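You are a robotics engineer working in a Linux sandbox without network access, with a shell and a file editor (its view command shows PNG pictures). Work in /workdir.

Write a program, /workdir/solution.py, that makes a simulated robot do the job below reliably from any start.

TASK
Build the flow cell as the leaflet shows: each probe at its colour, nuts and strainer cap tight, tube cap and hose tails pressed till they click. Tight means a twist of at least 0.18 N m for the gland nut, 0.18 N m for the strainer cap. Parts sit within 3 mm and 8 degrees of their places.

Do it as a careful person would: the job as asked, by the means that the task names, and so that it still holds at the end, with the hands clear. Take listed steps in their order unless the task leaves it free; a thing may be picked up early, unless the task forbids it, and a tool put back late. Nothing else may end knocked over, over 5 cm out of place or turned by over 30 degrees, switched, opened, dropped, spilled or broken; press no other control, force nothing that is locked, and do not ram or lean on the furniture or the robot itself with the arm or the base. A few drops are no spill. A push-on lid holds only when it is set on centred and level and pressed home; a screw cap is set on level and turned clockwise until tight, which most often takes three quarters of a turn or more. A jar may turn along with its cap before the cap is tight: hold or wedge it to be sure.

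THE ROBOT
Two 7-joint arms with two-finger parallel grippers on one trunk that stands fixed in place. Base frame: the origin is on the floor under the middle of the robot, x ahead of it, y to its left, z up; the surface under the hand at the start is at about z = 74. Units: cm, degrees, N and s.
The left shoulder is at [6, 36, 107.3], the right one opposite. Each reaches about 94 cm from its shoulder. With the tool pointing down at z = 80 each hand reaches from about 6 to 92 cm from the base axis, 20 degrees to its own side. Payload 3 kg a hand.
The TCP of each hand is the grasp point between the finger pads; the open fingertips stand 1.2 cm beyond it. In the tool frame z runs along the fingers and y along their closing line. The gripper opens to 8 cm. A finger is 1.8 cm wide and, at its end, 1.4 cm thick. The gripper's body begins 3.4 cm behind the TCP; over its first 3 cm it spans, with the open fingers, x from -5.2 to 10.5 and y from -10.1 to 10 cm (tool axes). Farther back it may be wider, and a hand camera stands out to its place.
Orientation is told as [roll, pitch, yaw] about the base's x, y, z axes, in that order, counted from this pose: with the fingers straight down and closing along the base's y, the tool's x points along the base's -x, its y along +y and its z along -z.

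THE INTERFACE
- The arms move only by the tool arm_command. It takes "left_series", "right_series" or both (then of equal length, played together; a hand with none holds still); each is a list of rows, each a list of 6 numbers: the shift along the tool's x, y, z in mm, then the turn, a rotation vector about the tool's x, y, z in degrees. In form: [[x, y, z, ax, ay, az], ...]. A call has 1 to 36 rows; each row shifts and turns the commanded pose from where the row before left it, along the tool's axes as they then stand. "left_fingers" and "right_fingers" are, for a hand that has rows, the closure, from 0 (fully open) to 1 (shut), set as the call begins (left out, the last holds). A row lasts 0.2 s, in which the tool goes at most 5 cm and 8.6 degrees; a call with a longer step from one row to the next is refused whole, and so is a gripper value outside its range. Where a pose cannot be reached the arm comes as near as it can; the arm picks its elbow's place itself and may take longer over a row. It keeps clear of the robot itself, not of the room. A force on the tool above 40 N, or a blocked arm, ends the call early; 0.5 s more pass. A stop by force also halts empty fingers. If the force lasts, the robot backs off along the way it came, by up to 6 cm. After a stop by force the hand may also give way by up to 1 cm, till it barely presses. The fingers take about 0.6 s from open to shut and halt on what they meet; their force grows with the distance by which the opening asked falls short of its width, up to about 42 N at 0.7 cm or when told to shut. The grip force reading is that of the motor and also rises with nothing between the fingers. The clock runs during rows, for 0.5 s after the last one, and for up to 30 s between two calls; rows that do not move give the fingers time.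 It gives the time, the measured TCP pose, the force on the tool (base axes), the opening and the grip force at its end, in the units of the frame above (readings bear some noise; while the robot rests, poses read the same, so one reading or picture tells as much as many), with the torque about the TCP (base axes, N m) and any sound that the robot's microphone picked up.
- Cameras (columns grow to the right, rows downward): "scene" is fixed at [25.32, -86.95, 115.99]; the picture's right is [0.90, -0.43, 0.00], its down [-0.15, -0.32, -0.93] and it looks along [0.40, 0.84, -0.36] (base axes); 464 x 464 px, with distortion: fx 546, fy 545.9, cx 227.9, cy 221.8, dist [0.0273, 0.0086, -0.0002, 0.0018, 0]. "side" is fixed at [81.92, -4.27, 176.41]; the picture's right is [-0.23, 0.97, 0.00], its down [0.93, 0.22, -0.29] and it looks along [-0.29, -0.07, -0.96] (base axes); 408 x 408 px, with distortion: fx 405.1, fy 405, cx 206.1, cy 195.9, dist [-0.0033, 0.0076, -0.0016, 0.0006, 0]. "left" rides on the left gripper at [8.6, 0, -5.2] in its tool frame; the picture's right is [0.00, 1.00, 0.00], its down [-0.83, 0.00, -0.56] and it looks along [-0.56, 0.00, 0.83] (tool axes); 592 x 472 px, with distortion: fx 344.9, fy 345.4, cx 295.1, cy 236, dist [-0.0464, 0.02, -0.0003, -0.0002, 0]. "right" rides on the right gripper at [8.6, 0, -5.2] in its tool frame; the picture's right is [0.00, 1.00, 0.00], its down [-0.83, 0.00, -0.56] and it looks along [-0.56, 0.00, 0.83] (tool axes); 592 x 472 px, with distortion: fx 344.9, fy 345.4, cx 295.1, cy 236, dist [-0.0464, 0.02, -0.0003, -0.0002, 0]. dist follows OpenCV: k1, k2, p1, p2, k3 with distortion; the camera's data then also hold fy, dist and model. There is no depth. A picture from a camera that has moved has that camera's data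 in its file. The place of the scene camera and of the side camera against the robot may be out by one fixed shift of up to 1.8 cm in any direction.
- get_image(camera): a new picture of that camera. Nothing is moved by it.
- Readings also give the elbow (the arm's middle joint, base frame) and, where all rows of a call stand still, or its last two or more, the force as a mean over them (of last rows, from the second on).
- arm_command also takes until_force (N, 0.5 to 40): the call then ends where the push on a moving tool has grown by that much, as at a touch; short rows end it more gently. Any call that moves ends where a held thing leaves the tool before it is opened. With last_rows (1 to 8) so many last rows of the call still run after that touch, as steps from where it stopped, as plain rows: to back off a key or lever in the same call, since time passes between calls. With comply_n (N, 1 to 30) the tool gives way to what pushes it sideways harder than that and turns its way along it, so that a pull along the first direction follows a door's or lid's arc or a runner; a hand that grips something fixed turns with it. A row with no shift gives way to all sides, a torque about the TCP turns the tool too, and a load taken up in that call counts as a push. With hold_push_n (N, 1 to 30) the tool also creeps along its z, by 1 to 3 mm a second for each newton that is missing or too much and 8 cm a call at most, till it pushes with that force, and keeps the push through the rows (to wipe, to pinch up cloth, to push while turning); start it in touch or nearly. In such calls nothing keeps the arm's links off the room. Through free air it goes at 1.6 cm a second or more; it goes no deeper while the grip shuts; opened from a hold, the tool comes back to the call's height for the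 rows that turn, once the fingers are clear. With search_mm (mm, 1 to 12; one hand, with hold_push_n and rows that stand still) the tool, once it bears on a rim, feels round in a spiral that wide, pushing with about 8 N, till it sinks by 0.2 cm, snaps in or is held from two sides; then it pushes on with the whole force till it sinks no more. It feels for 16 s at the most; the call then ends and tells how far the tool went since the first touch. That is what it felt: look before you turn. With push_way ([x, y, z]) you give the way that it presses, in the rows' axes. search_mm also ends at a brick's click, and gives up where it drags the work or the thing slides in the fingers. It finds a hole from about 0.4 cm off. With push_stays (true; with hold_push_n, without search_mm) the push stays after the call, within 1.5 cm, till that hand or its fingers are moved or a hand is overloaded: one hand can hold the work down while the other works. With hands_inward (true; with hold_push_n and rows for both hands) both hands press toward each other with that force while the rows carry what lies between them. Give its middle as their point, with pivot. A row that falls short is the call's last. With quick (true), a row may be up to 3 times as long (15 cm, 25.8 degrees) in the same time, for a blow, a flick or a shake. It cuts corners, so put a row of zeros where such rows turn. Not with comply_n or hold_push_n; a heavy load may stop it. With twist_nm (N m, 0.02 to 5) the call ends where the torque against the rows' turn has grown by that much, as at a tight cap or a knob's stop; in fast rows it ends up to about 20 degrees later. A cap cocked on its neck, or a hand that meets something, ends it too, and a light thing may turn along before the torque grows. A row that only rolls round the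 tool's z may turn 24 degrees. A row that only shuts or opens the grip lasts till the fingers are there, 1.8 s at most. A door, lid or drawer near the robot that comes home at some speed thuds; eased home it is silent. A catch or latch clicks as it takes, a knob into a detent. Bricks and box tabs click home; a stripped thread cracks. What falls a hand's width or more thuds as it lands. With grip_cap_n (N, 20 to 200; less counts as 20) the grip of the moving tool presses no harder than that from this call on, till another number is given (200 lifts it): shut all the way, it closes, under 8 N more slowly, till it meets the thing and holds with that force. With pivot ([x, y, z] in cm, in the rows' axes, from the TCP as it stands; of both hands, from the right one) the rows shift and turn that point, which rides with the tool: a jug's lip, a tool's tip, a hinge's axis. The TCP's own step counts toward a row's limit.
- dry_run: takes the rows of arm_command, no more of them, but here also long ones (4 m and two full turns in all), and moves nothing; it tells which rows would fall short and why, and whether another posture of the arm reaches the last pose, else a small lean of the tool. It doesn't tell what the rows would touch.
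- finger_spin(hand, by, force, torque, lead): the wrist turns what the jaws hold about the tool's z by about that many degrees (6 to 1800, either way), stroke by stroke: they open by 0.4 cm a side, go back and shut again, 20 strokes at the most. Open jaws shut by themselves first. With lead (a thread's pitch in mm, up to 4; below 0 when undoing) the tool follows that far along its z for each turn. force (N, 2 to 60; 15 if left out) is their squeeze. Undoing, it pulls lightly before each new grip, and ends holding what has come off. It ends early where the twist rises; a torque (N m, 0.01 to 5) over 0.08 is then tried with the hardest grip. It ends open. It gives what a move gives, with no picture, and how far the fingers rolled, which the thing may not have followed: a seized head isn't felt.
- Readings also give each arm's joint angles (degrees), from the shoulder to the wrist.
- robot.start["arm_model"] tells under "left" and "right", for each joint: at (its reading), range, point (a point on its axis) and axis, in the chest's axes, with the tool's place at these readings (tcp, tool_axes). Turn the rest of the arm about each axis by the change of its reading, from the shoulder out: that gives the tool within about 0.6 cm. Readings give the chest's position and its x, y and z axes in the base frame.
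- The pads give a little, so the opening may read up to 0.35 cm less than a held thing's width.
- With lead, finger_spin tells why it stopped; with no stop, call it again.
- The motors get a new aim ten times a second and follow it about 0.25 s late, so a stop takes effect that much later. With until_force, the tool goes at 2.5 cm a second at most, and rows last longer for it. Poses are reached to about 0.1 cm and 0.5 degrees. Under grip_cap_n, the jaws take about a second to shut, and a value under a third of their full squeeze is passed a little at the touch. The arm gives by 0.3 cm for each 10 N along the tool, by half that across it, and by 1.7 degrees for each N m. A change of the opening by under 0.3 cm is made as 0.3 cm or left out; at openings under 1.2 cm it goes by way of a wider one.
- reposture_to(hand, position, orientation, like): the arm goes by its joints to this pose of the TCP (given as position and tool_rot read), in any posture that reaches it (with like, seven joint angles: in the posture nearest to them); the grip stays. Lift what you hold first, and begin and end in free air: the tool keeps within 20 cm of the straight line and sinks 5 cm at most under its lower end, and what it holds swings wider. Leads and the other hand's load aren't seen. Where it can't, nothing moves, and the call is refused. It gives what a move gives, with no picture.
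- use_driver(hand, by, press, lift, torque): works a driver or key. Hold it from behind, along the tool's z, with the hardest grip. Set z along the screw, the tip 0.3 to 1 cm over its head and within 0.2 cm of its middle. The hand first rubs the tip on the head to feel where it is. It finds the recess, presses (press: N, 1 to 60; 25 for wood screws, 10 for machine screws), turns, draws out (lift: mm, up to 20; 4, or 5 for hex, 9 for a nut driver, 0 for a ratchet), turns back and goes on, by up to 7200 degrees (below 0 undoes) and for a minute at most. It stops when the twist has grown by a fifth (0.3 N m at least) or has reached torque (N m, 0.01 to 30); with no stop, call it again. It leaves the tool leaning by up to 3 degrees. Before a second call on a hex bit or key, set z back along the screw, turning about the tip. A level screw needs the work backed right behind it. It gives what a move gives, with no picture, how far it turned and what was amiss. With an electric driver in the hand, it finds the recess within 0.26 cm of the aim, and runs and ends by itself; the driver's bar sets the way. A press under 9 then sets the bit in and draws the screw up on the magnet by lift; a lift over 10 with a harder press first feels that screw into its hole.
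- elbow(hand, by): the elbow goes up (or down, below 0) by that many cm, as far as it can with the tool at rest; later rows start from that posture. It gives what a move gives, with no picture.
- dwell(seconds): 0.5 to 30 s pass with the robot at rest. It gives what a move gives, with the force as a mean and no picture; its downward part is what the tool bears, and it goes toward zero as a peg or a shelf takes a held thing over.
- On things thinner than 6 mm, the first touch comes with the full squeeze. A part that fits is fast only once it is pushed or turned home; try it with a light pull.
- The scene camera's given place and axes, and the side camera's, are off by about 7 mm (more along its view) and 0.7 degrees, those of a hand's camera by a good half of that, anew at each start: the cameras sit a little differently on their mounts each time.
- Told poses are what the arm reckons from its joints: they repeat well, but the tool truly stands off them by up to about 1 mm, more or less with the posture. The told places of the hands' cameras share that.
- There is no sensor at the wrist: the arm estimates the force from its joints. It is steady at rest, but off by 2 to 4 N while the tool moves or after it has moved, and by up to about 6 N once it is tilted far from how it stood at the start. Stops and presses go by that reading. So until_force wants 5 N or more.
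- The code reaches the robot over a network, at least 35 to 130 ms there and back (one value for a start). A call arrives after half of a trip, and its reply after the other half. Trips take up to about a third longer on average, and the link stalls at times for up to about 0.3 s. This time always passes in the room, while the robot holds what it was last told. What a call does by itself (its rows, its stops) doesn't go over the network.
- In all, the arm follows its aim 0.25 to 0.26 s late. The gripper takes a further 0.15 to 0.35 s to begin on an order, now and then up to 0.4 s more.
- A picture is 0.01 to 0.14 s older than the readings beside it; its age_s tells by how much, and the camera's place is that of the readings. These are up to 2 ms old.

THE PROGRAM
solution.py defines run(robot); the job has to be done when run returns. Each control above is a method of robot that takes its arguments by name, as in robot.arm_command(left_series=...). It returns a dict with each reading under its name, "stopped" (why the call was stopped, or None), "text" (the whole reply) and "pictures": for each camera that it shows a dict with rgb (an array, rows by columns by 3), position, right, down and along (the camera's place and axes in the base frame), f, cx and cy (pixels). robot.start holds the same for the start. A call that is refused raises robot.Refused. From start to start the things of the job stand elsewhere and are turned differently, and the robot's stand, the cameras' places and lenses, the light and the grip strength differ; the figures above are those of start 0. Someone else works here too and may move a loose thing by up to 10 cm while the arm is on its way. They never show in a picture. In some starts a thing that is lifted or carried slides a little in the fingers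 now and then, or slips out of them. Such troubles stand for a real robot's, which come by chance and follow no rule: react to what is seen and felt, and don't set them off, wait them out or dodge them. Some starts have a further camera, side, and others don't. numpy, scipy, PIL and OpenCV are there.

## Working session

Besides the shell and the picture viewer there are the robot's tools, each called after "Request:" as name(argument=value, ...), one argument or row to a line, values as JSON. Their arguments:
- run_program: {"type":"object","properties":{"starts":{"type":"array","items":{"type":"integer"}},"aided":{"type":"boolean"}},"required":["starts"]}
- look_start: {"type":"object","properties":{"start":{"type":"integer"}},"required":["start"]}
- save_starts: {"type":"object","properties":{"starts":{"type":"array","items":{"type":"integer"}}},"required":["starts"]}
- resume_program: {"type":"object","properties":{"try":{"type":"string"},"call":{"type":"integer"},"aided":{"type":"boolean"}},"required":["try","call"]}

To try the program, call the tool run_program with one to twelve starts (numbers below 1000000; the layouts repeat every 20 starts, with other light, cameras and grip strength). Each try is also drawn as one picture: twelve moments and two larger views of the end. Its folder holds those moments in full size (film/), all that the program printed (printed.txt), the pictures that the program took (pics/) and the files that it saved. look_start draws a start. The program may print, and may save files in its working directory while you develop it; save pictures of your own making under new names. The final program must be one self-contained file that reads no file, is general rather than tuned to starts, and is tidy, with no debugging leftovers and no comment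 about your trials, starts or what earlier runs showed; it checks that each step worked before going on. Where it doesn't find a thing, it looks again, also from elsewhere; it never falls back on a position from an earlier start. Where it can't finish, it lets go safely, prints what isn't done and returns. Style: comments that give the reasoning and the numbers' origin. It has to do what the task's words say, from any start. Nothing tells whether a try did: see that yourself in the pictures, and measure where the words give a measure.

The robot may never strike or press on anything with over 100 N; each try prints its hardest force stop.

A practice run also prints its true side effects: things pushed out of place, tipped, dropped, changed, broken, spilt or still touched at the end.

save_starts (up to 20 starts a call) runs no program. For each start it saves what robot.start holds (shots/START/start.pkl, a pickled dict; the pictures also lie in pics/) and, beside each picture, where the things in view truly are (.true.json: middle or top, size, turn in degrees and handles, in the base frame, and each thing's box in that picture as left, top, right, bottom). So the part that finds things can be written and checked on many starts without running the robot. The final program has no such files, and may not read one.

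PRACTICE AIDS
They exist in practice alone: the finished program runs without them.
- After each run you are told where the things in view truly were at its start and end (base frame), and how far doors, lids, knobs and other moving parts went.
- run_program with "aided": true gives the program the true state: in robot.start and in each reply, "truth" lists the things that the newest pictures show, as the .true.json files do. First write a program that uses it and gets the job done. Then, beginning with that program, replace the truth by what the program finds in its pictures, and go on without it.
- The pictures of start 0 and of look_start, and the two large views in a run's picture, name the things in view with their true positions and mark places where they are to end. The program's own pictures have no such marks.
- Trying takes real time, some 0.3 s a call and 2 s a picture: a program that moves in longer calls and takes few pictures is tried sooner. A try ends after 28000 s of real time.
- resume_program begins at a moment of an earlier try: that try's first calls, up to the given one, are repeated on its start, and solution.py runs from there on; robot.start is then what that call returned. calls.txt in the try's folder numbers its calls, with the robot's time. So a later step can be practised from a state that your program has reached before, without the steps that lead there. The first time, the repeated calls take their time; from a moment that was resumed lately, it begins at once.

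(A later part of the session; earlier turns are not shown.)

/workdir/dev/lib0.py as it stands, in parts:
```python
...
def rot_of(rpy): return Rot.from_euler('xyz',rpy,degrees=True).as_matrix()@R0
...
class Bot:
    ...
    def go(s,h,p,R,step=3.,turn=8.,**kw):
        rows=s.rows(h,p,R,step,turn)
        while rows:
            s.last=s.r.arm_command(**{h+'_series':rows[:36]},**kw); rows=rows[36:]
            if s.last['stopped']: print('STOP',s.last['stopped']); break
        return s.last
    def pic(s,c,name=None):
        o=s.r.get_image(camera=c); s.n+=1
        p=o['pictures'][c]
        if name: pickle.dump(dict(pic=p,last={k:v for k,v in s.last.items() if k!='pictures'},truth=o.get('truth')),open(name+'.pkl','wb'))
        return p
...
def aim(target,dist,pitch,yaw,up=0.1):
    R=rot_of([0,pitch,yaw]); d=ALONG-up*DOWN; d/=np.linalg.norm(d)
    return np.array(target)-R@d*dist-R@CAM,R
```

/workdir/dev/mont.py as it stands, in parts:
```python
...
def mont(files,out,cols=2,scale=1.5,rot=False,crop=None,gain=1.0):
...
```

View /workdir/v/m.png

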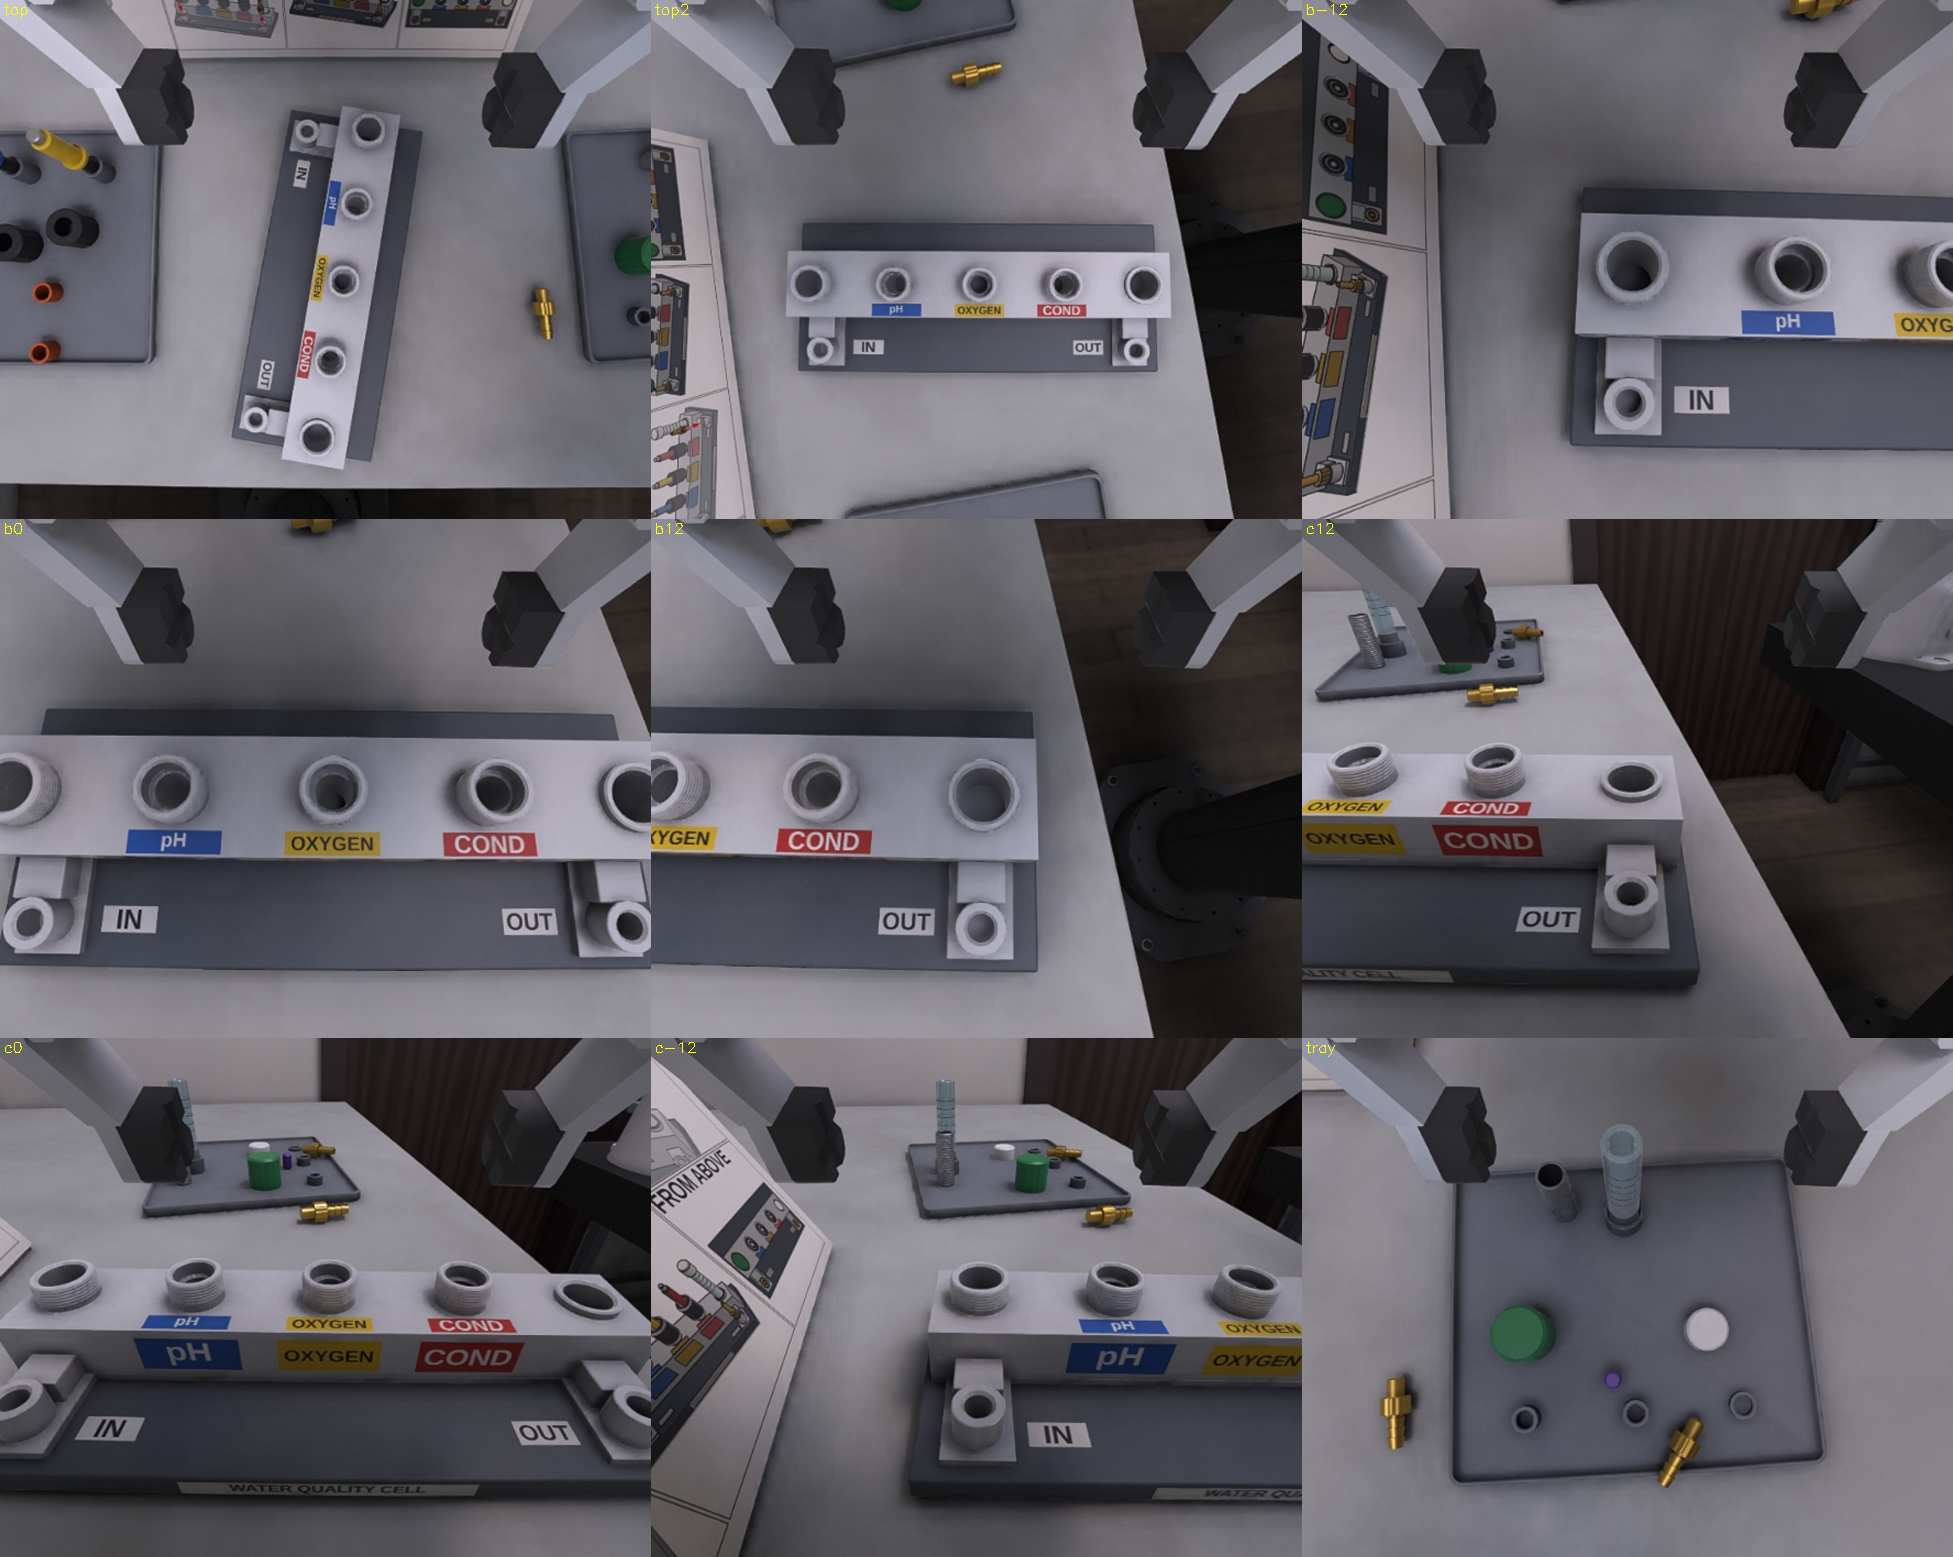

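View /workdir/v/m2.png

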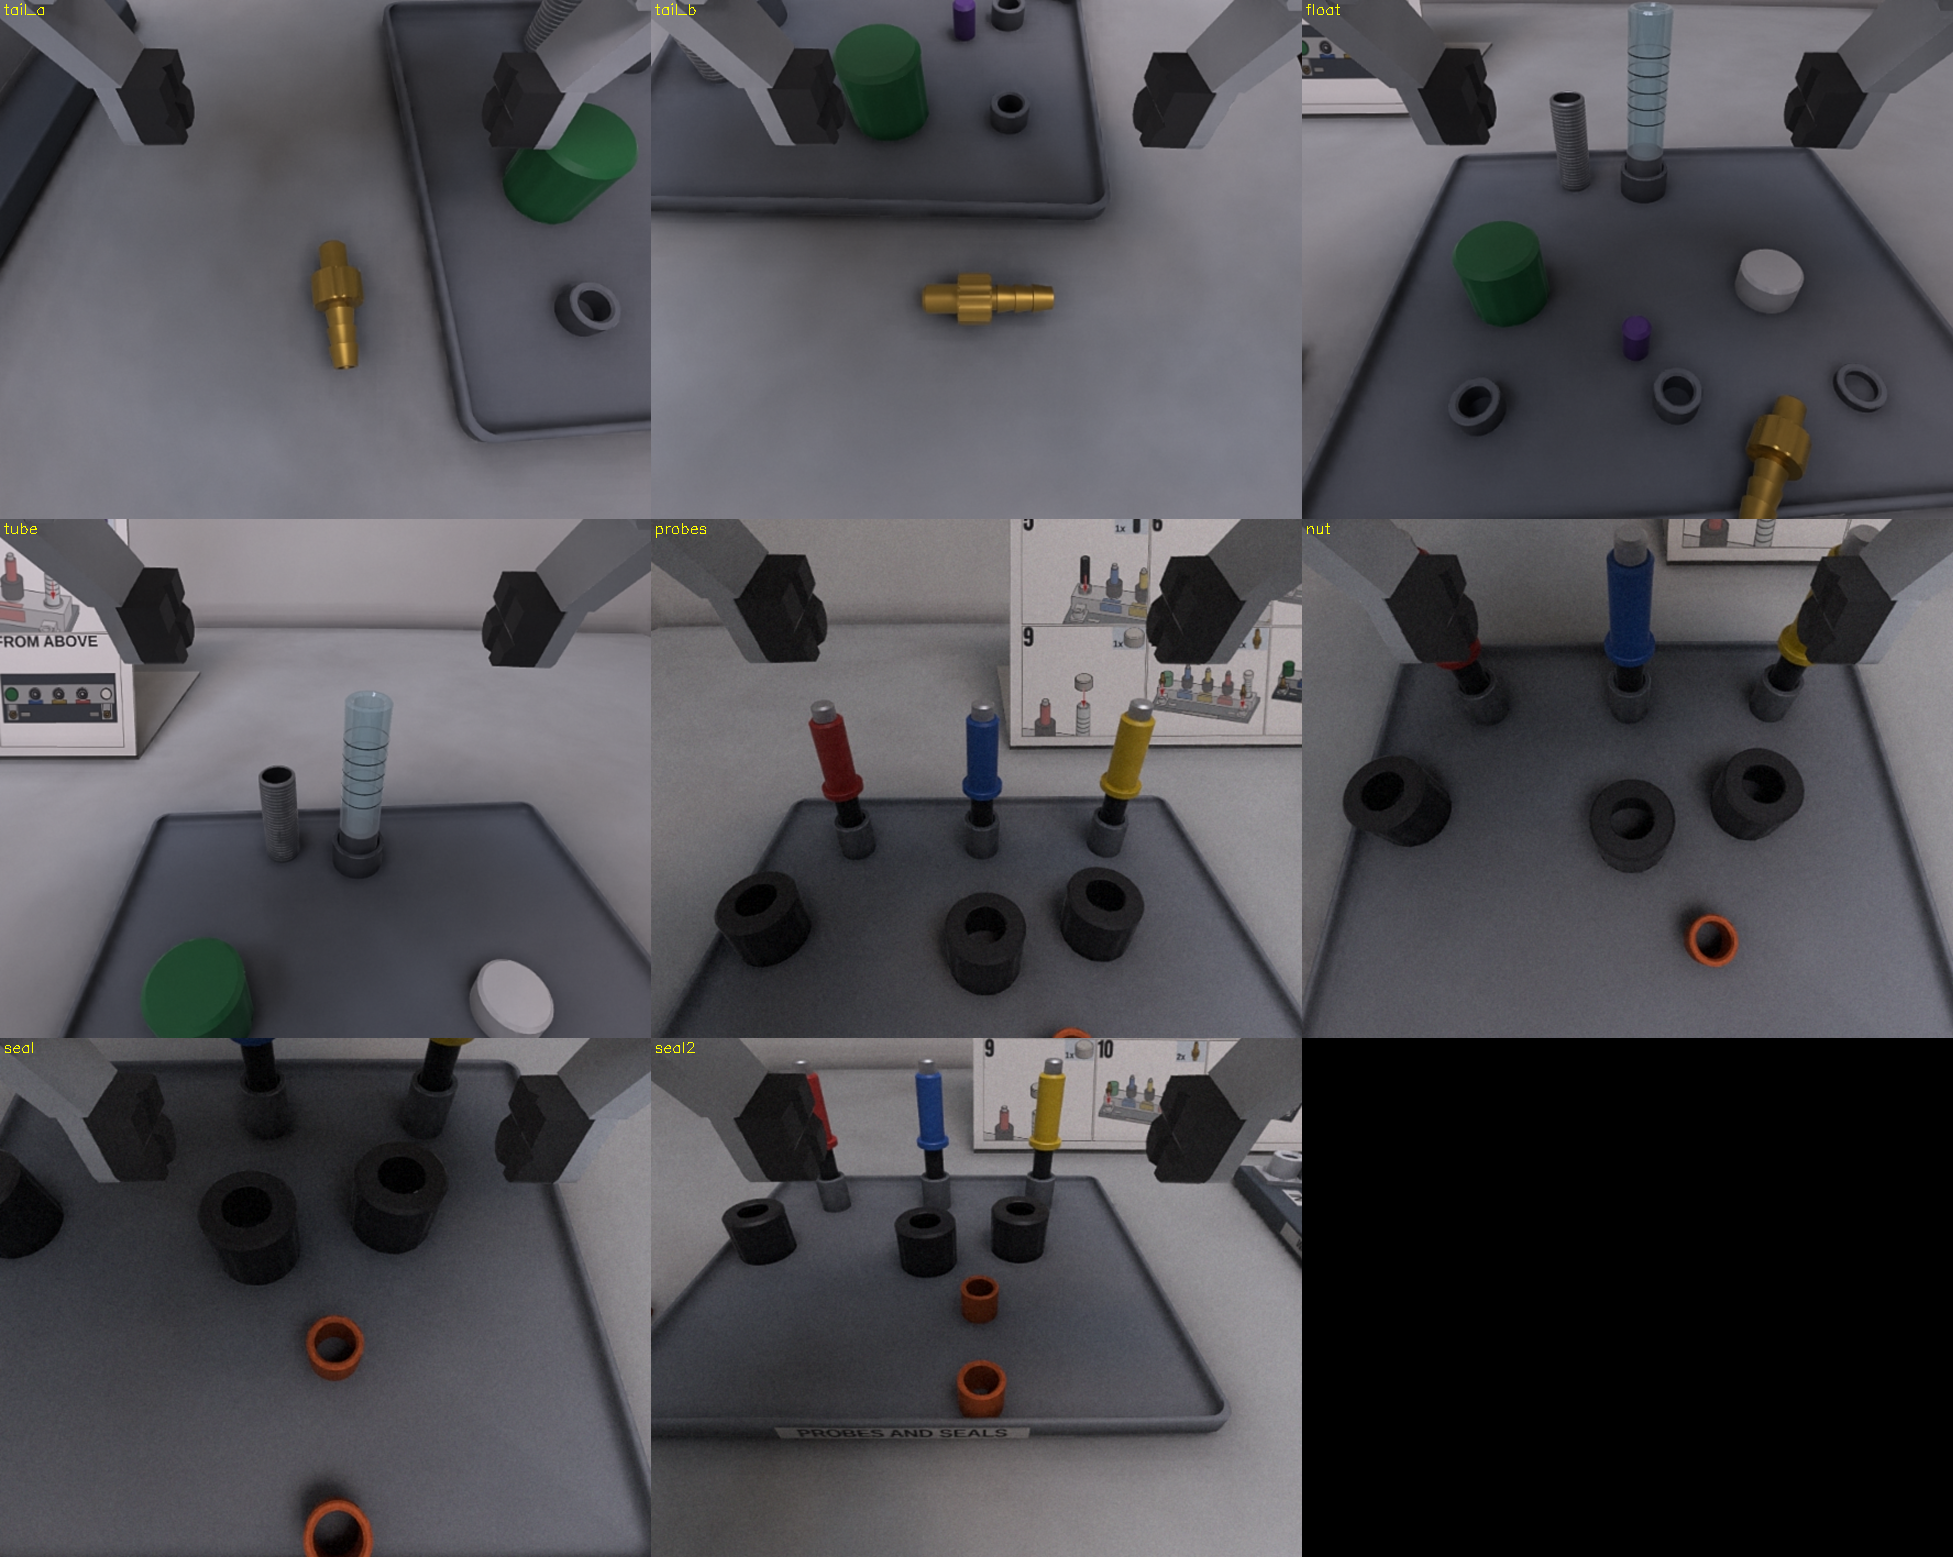

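```bash
cd /workdir; cat > dev/e3.py <<'E'
def run(robot):
    b=Bot(robot); t0=time.time()
    blk=[t for t in robot.start['truth'] if t['name']=='flow cell block'][0]; c=np.array(blk['centre'])
    park={'left':[42,48,102],'right':[42,-48,102]}
    def shot(name,t,d,pitch,yaw,h,up=0.1):
        p,R=aim(t,d,pitch,yaw,up)
        b.go(h,p,R,4.5,8.4); b.pic(h,name)
    b.go('right',park['right'],rot_of([0,0,0]),4.5)
    for h,s in (('left',1),('right',-1)):
        shot(h+'_s0',[62,s*40,75],34,15,0,h)
        shot(h+'_s1',[62,s*22,75],34,15,0,h)
        for k,(pi,ya,d) in enumerate([(20,0,28),(0,-s*45,26),(10,-s*100,26),(10,s*30,26)]):
            shot(f'{h}_c{k}',[c[0],c[1],78],d,pi,ya,h)
        b.go(h,park[h],rot_of([0,0,0]),4.5,8.4)
    if abs(c[0]-65.9)<0.1:
        b.go('right',[45,-12,102],rot_of([0,0,0]),4.5)
        p,R=aim([45,-12,107],30,-50,-90,0.1); b.go('left',p,R,4.5)
        for ya in (0,45,90,135,-45):
            b.go('right',[45,-12,102],rot_of([0,0,ya]),4.5,**({'right_fingers':0.75} if ya==135 else {})); b.pic('left',f'hand{ya}')
    print('real',t0,time.time()-t0)
E
cat dev/lib0.py dev/e3.py > solution.py
```

```text
(no output)
```

Request:
run_program(
  starts=[1,3,5,7],
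  aided=true,
)

```text
start 1: the program ran to its end; ended at 57 s after 39 calls; force stops 0; side effects: none; picture: runs/004_start1/film.png
truly, at the start (base frame, cm): flow cell block middle [65.9, 3.2, 76.9], turned 79.0 degrees; probe seal middle [49.2, 45.9, 74.8], turned 51.0 degrees; acidity probe middle [69.0, 33.1, 78.9], turned -87.0 degrees; probe seal middle [53.3, 37.7, 75.3], turned -150.0 degrees; oxygen probe middle [69.4, 26.1, 78.9], turned -87.0 degrees; probe seal middle [56.2, 25.4, 75.3], turned -87.0 degrees; conductivity probe middle [68.6, 40.1, 78.9], turned -87.0 degrees; strainer screen middle [72.1, -31.5, 77.2], turned 103.0 degrees; sight tube middle [70.5, -26.6, 79.3], turned -86.0 degrees; meter float middle [62.4, -35.7, 75.4], turned -177.0 degrees; gland nut middle [59.0, 41.5, 75.8], turned 98.0 degrees; gland nut middle [62.4, 32.7, 75.8], turned -87.0 degrees; gland nut middle [61.0, 25.0, 75.8], turned 78.0 degrees; strainer cap middle [60.7, -19.5, 76.1], turned 167.0 degrees; tube cap middle [60.1, -27.5, 75.2], turned -174.0 degrees; hose tail middle [55.3, -16.8, 75.5], turned -133.0 degrees
truly, at the end (base frame, cm): flow cell block middle [65.9, 3.2, 76.9], turned 79.0 degrees; probe seal middle [49.2, 45.9, 74.8], turned 51.0 degrees; acidity probe middle [69.0, 33.1, 78.9], turned -87.0 degrees; probe seal middle [53.3, 37.7, 75.3], turned -150.0 degrees; oxygen probe middle [69.4, 26.1, 78.9], turned -87.0 degrees; probe seal middle [56.2, 25.4, 75.3], turned -87.0 degrees; conductivity probe middle [68.6, 40.1, 78.9], turned -87.0 degrees; strainer screen middle [72.1, -31.5, 77.2], turned 103.0 degrees; sight tube middle [70.5, -26.6, 79.3], turned -86.0 degrees; meter float middle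 [62.4, -35.7, 75.4], turned -177.0 degrees; gland nut middle [59.0, 41.5, 75.8], turned 98.0 degrees; gland nut middle [62.4, 32.7, 75.8], turned -87.0 degrees; gland nut middle [61.0, 25.0, 75.8], turned 78.0 degrees; strainer cap middle [60.7, -19.5, 76.1], turned 167.0 degrees; tube cap middle [60.1, -27.5, 75.2], turned -174.0 degrees; hose tail middle [55.3, -16.8, 75.5], turned -133.0 degrees
real 1798412430.8049984 143.04695296287537

start 3: the program ran to its end; ended at 36 s after 27 calls; force stops 0; side effects: none; picture: runs/004_start3/film.png
truly, at the start (base frame, cm): flow cell block middle [70.0, -6.0, 76.9], turned -89.0 degrees; probe seal middle [68.7, 22.4, 75.3], turned -117.0 degrees; acidity probe middle [73.1, 23.0, 78.9], turned -90.0 degrees; probe seal middle [57.4, 36.2, 74.8], turned 26.0 degrees; oxygen probe middle [73.1, 16.0, 78.9], turned -90.0 degrees; probe seal middle [72.8, 36.4, 74.8], turned 141.0 degrees; conductivity probe middle [73.1, 30.0, 78.9], turned -90.0 degrees; strainer screen middle [74.7, -43.6, 77.2], turned -13.0 degrees; sight tube middle [75.0, -36.6, 79.3], turned -88.0 degrees; meter float middle [65.3, -30.9, 75.4], turned 23.0 degrees; gland nut middle [67.9, 31.4, 75.8], turned 73.0 degrees; gland nut middle [62.3, 25.2, 75.8], turned -18.0 degrees; gland nut middle [67.2, 14.5, 75.8], turned 144.0 degrees; strainer cap middle [71.7, -30.5, 76.1], turned 145.0 degrees; tube cap middle [68.6, -40.3, 75.2], turned -88.0 degrees; hose tail middle [61.4, -27.1, 75.4], turned 177.0 degrees
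truly, at the end (base frame, cm): flow cell block middle [70.0, -6.0, 76.9], turned -89.0 degrees; probe seal middle [68.7, 22.4, 75.3], turned -117.0 degrees; acidity probe middle [73.1, 23.0, 78.9], turned -90.0 degrees; probe seal middle [57.4, 36.2, 74.8], turned 26.0 degrees; oxygen probe middle [73.1, 16.0, 78.9], turned -90.0 degrees; probe seal middle [72.8, 36.4, 74.8], turned 141.0 degrees; conductivity probe middle [73.1, 30.0, 78.9], turned -90.0 degrees; strainer screen middle [74.7, -43.6, 77.2], turned -13.0 degrees; sight tube middle [75.0, -36.6, 79.3], turned -88.0 degrees; meter float middle [65.3, -30.9, 75.4], turned 23.0 degrees; gland nut middle [67.9, 31.4, 75.8], turned 73.0 degrees; gland nut middle [62.3, 25.2, 75.8], turned -18.0 degrees; gland nut middle [67.2, 14.5, 75.8], turned 144.0 degrees; strainer cap middle [71.7, -30.5, 76.1], turned 145.0 degrees; tube cap middle [68.6, -40.3, 75.2], turned -88.0 degrees; hose tail middle [61.4, -27.1, 75.4], turned 177.0 degrees
real 1798412433.0589533 91.41129040718079

start 5: the program ran to its end; ended at 35 s after 27 calls; force stops 0; side effects: none; picture: runs/004_start5/film.png
truly, at the start (base frame, cm): flow cell block middle [57.0, -4.6, 76.9], turned 32.0 degrees; probe seal middle [50.0, 24.2, 74.8], turned 25.0 degrees; acidity probe middle [68.1, 28.0, 78.9], turned -90.0 degrees; probe seal middle [73.2, 27.8, 74.8], turned 40.0 degrees; oxygen probe middle [68.1, 21.0, 78.9], turned -90.0 degrees; probe seal middle [73.2, 15.9, 74.8], turned -91.0 degrees; conductivity probe middle [68.1, 35.0, 78.9], turned -90.0 degrees; strainer screen middle [66.5, -40.5, 77.2], turned -137.0 degrees; sight tube middle [65.6, -32.2, 79.3], turned -88.0 degrees; meter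 float middle [60.6, -43.4, 75.4], turned 179.0 degrees; gland nut middle [53.5, 43.3, 75.3], turned -46.0 degrees; gland nut middle [61.5, 30.0, 75.8], turned -172.0 degrees; gland nut middle [63.6, 21.3, 75.8], turned 134.0 degrees; strainer cap middle [59.8, -24.6, 76.1], turned -129.0 degrees; tube cap middle [59.1, -36.0, 75.2], turned -88.0 degrees; hose tail middle [52.1, -22.8, 75.4], turned -57.0 degrees
truly, at the end (base frame, cm): flow cell block middle [57.0, -4.6, 76.9], turned 32.0 degrees; probe seal middle [50.0, 24.2, 74.8], turned 25.0 degrees; acidity probe middle [68.1, 28.0, 78.9], turned -90.0 degrees; probe seal middle [73.2, 27.8, 74.8], turned 40.0 degrees; oxygen probe middle [68.1, 21.0, 78.9], turned -90.0 degrees; probe seal middle [73.2, 15.9, 74.8], turned -91.0 degrees; conductivity probe middle [68.1, 35.0, 78.9], turned -90.0 degrees; strainer screen middle [66.5, -40.5, 77.2], turned -137.0 degrees; sight tube middle [65.6, -32.2, 79.3], turned -88.0 degrees; meter float middle [60.6, -43.4, 75.4], turned 179.0 degrees; gland nut middle [53.5, 43.3, 75.3], turned -46.0 degrees; gland nut middle [61.5, 30.0, 75.8], turned -172.0 degrees; gland nut middle [63.6, 21.3, 75.8], turned 134.0 degrees; strainer cap middle [59.8, -24.6, 76.1], turned -129.0 degrees; tube cap middle [59.1, -36.0, 75.2], turned -88.0 degrees; hose tail middle [52.1, -22.8, 75.4], turned -57.0 degrees
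real 1798412430.0095065 90.41115474700928

start 7: the program ran to its end; ended at 38 s after 27 calls; force stops 0; side effects: none; picture: runs/004_start7/film.png
truly, at the start (base frame, cm): flow cell block middle [59.9, 6.8, 76.9], turned 170.0 degrees; probe seal middle [50.2, 25.6, 75.3], turned 158.0 degrees; acidity probe middle [66.3, 32.3, 78.9], turned -94.0 degrees; probe seal middle [73.3, 38.9, 74.8], turned 41.0 degrees; oxygen probe middle [65.8, 25.4, 78.9], turned -94.0 degrees; probe seal middle [55.6, 34.7, 75.3], turned -36.0 degrees; conductivity probe middle [66.9, 39.3, 78.9], turned -94.0 degrees; strainer screen middle [54.0, -26.4, 77.2], turned 103.0 degrees; sight tube middle [69.8, -24.0, 79.3], turned -94.0 degrees; meter float middle [63.8, -14.0, 75.4], turned -168.0 degrees; gland nut middle [60.3, 39.8, 75.8], turned -94.0 degrees; gland nut middle [59.7, 32.9, 75.8], turned -94.0 degrees; gland nut middle [60.7, 24.6, 75.8], turned 12.0 degrees; strainer cap middle [68.3, -18.8, 76.1], turned -52.0 degrees; tube cap middle [60.8, -26.5, 75.2], turned 179.0 degrees; hose tail middle [49.0, -16.0, 74.9], turned 164.0 degrees
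truly, at the end (base frame, cm): flow cell block middle [59.9, 6.8, 76.9], turned 170.0 degrees; probe seal middle [50.2, 25.6, 75.3], turned 158.0 degrees; acidity probe middle [66.3, 32.3, 78.9], turned -94.0 degrees; probe seal middle [73.3, 38.9, 74.8], turned 41.0 degrees; oxygen probe middle [65.8, 25.4, 78.9], turned -94.0 degrees; probe seal middle [55.6, 34.7, 75.3], turned -36.0 degrees; conductivity probe middle [66.9, 39.3, 78.9], turned -94.0 degrees; strainer screen middle [54.0, -26.4, 77.2], turned 103.0 degrees; sight tube middle [69.8, -24.0, 79.3], turned -94.0 degrees; meter float middle [63.8, -14.0, 75.4], turned -168.0 degrees; gland nut middle [60.3, 39.8, 75.8], turned -94.0 degrees; gland nut middle [59.7, 32.9, 75.8], turned -94.0 degrees; gland nut middle [60.7, 24.6, 75.8], turned 12.0 degrees; strainer cap middle [68.3, -18.8, 76.1], turned -52.0 degrees; tube cap middle [60.8, -26.5, 75.2], turned 179.0 degrees; hose tail middle [49.0, -16.0, 74.9], turned 164.0 degrees
real 1798412428.0329583 95.94991564750671
```

```bash
cd /workdir; ls runs; grep real runs/*/printed.txt
```

```text
002_start0
003_start2
004_start1
004_start3
004_start5
004_start7
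runs/004_start1/printed.txt:real 1798412430.8049984 143.04695296287537
runs/004_start3/printed.txt:real 1798412433.0589533 91.41129040718079
runs/004_start5/printed.txt:real 1798412430.0095065 90.41115474700928
runs/004_start7/printed.txt:real 1798412428.0329583 95.94991564750671
```

```bash
cd /workdir; R=runs/004_start1; python3 dev/mont.py $R/hand0.pkl $R/hand45.pkl $R/hand90.pkl $R/hand135.pkl $R/hand-45.pkl -r -s 2 -c 3 -k 140 20 460 400 -g 1.4
```

```text
(no output)
```

View /workdir/v/m.png

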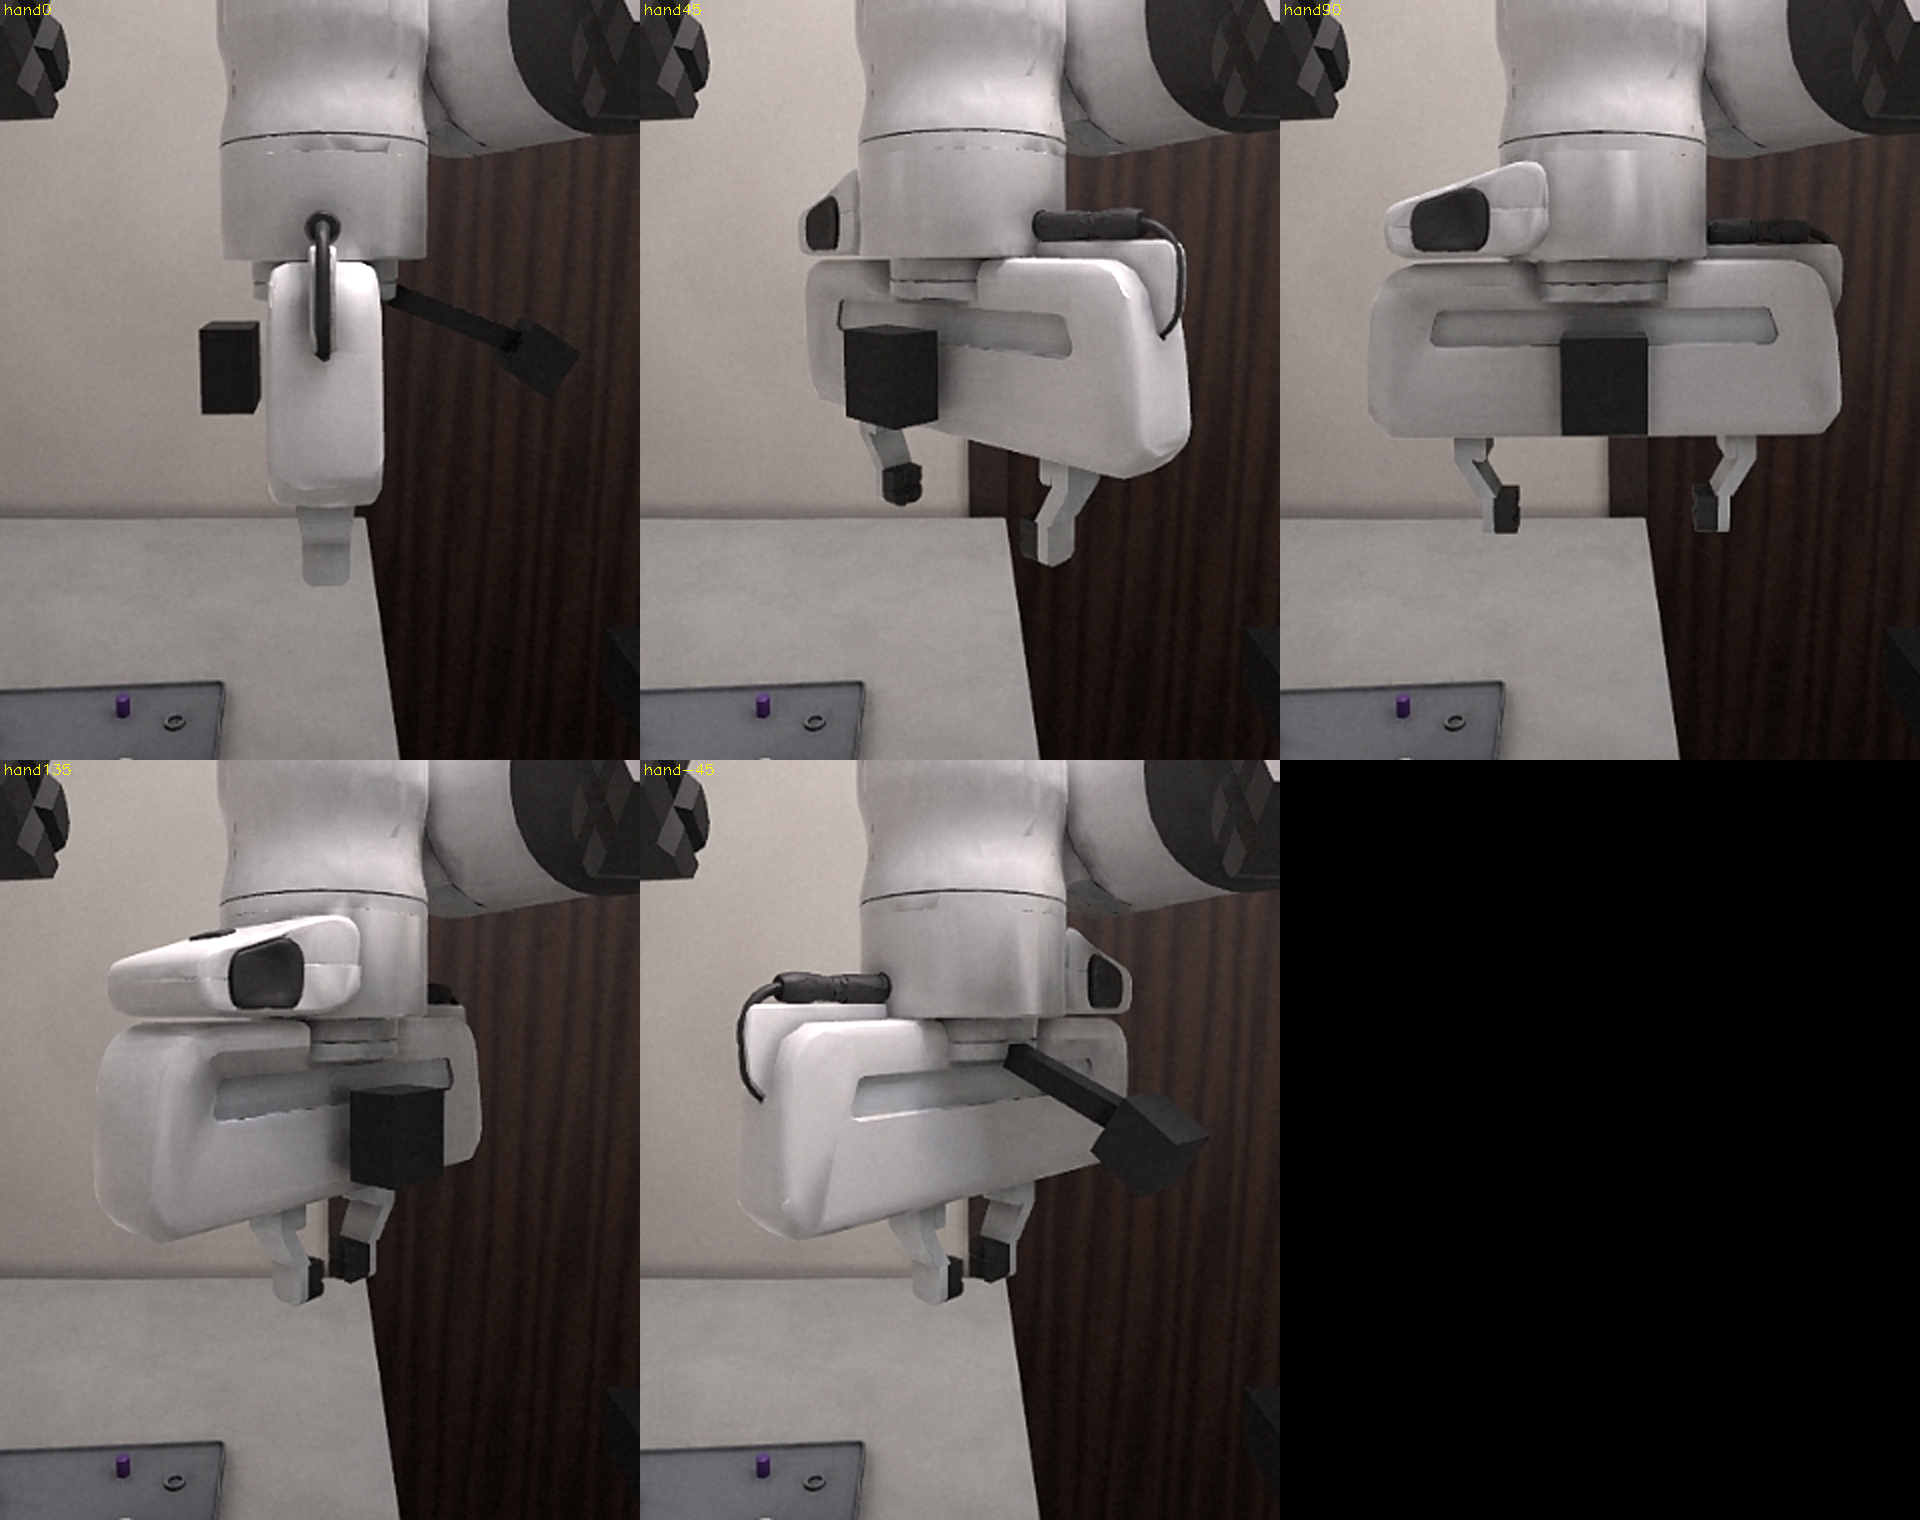

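```bash
cd /workdir
cat > dev/vis0.py <<'E'
import numpy as np, cv2, pickle
from scipy.spatial.transform import Rotation as Rot
R0=np.diag([-1.,1.,-1.])
def rot_of(rpy): return Rot.from_euler('xyz',rpy,degrees=True).as_matrix()@R0
def project(pic,P,pos=None,A=None):
    pos=pic['position'] if pos is None else pos
    A=np.array([pic['right'],pic['down'],pic['along']]) if A is None else A
    q=(P-pos)@A.T; x=q[...,0]/q[...,2]; y=q[...,1]/q[...,2]; k1,k2,p1,p2,k3=pic['dist']; r=x*x+y*y
    g=1+r*(k1+r*(k2+r*k3))
    return np.stack([pic['f']*(x*g+2*p1*x*y+p2*(r+2*x*x))+pic['cx'],pic['fy']*(y*g+p1*(r+2*y*y)+2*p2*x*y)+pic['cy']],-1)
def load(f): return pickle.load(open(f,'rb'))
E
cat > /tmp/b.py <<'E'
import sys; sys.path.insert(0,'dev')
from vis0 import *
a=np.radians(171); c=np.array([57.7,-5.6]); ex=np.array([np.cos(a),np.sin(a)]); ey=np.array([-ex[1],ex[0]])
out=[]
for n,z in (('top2',78.6),('b0',78.6),('b0',75.2)):
    d=load(f'runs/003_start2/{n}.pkl'); pic=d['pic']
    X,Y=np.meshgrid(np.arange(-16,16,0.02),np.arange(7,-7,-0.02))
    P=np.dstack([c+X[...,None]*ex+Y[...,None]*ey,np.full(X.shape,z)])
    uv=project(pic,P).astype(np.float32); im=cv2.remap(pic['rgb'][:,:,::-1],uv[...,0],uv[...,1],cv2.INTER_CUBIC)
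    for x in range(-15,16):
        for y in range(-6,7): cv2.circle(im,(int((x+16)*50),int((7-y)*50)),2 if (x%5 or y%5) else 4,(0,255,0),-1)
    out.append(im)
    L=d['last']; R=rot_of(L['right_tool_rot']); print((pic['position']-L['right_position'])@R, np.array([pic['right'],pic['down'],pic['along']])@R)
cv2.imwrite('v/m.png',np.vstack(out[:2]))
E
python3 /tmp/b.py
```

```text
[ 8.72453947  0.06046803 -5.18537893] [[ 2.66403190e-05  9.99994944e-01  2.27398742e-04]
 [-8.28048538e-01  2.43378384e-04 -5.60502997e-01]
 [-5.60622351e-01 -3.16234056e-04  8.28094360e-01]]
[ 8.75104283  0.06552942 -5.25252847] [[-1.55953057e-03  1.00001239e+00  1.55900454e-03]
 [-8.28125051e-01 -4.64201274e-04 -5.60639362e-01]
 [-5.60671694e-01 -2.14349635e-03  8.28052919e-01]]
[ 8.75104283  0.06552942 -5.25252847] [[-1.55953057e-03  1.00001239e+00  1.55900454e-03]
 [-8.28125051e-01 -4.64201274e-04 -5.60639362e-01]
 [-5.60671694e-01 -2.14349635e-03  8.28052919e-01]]
```

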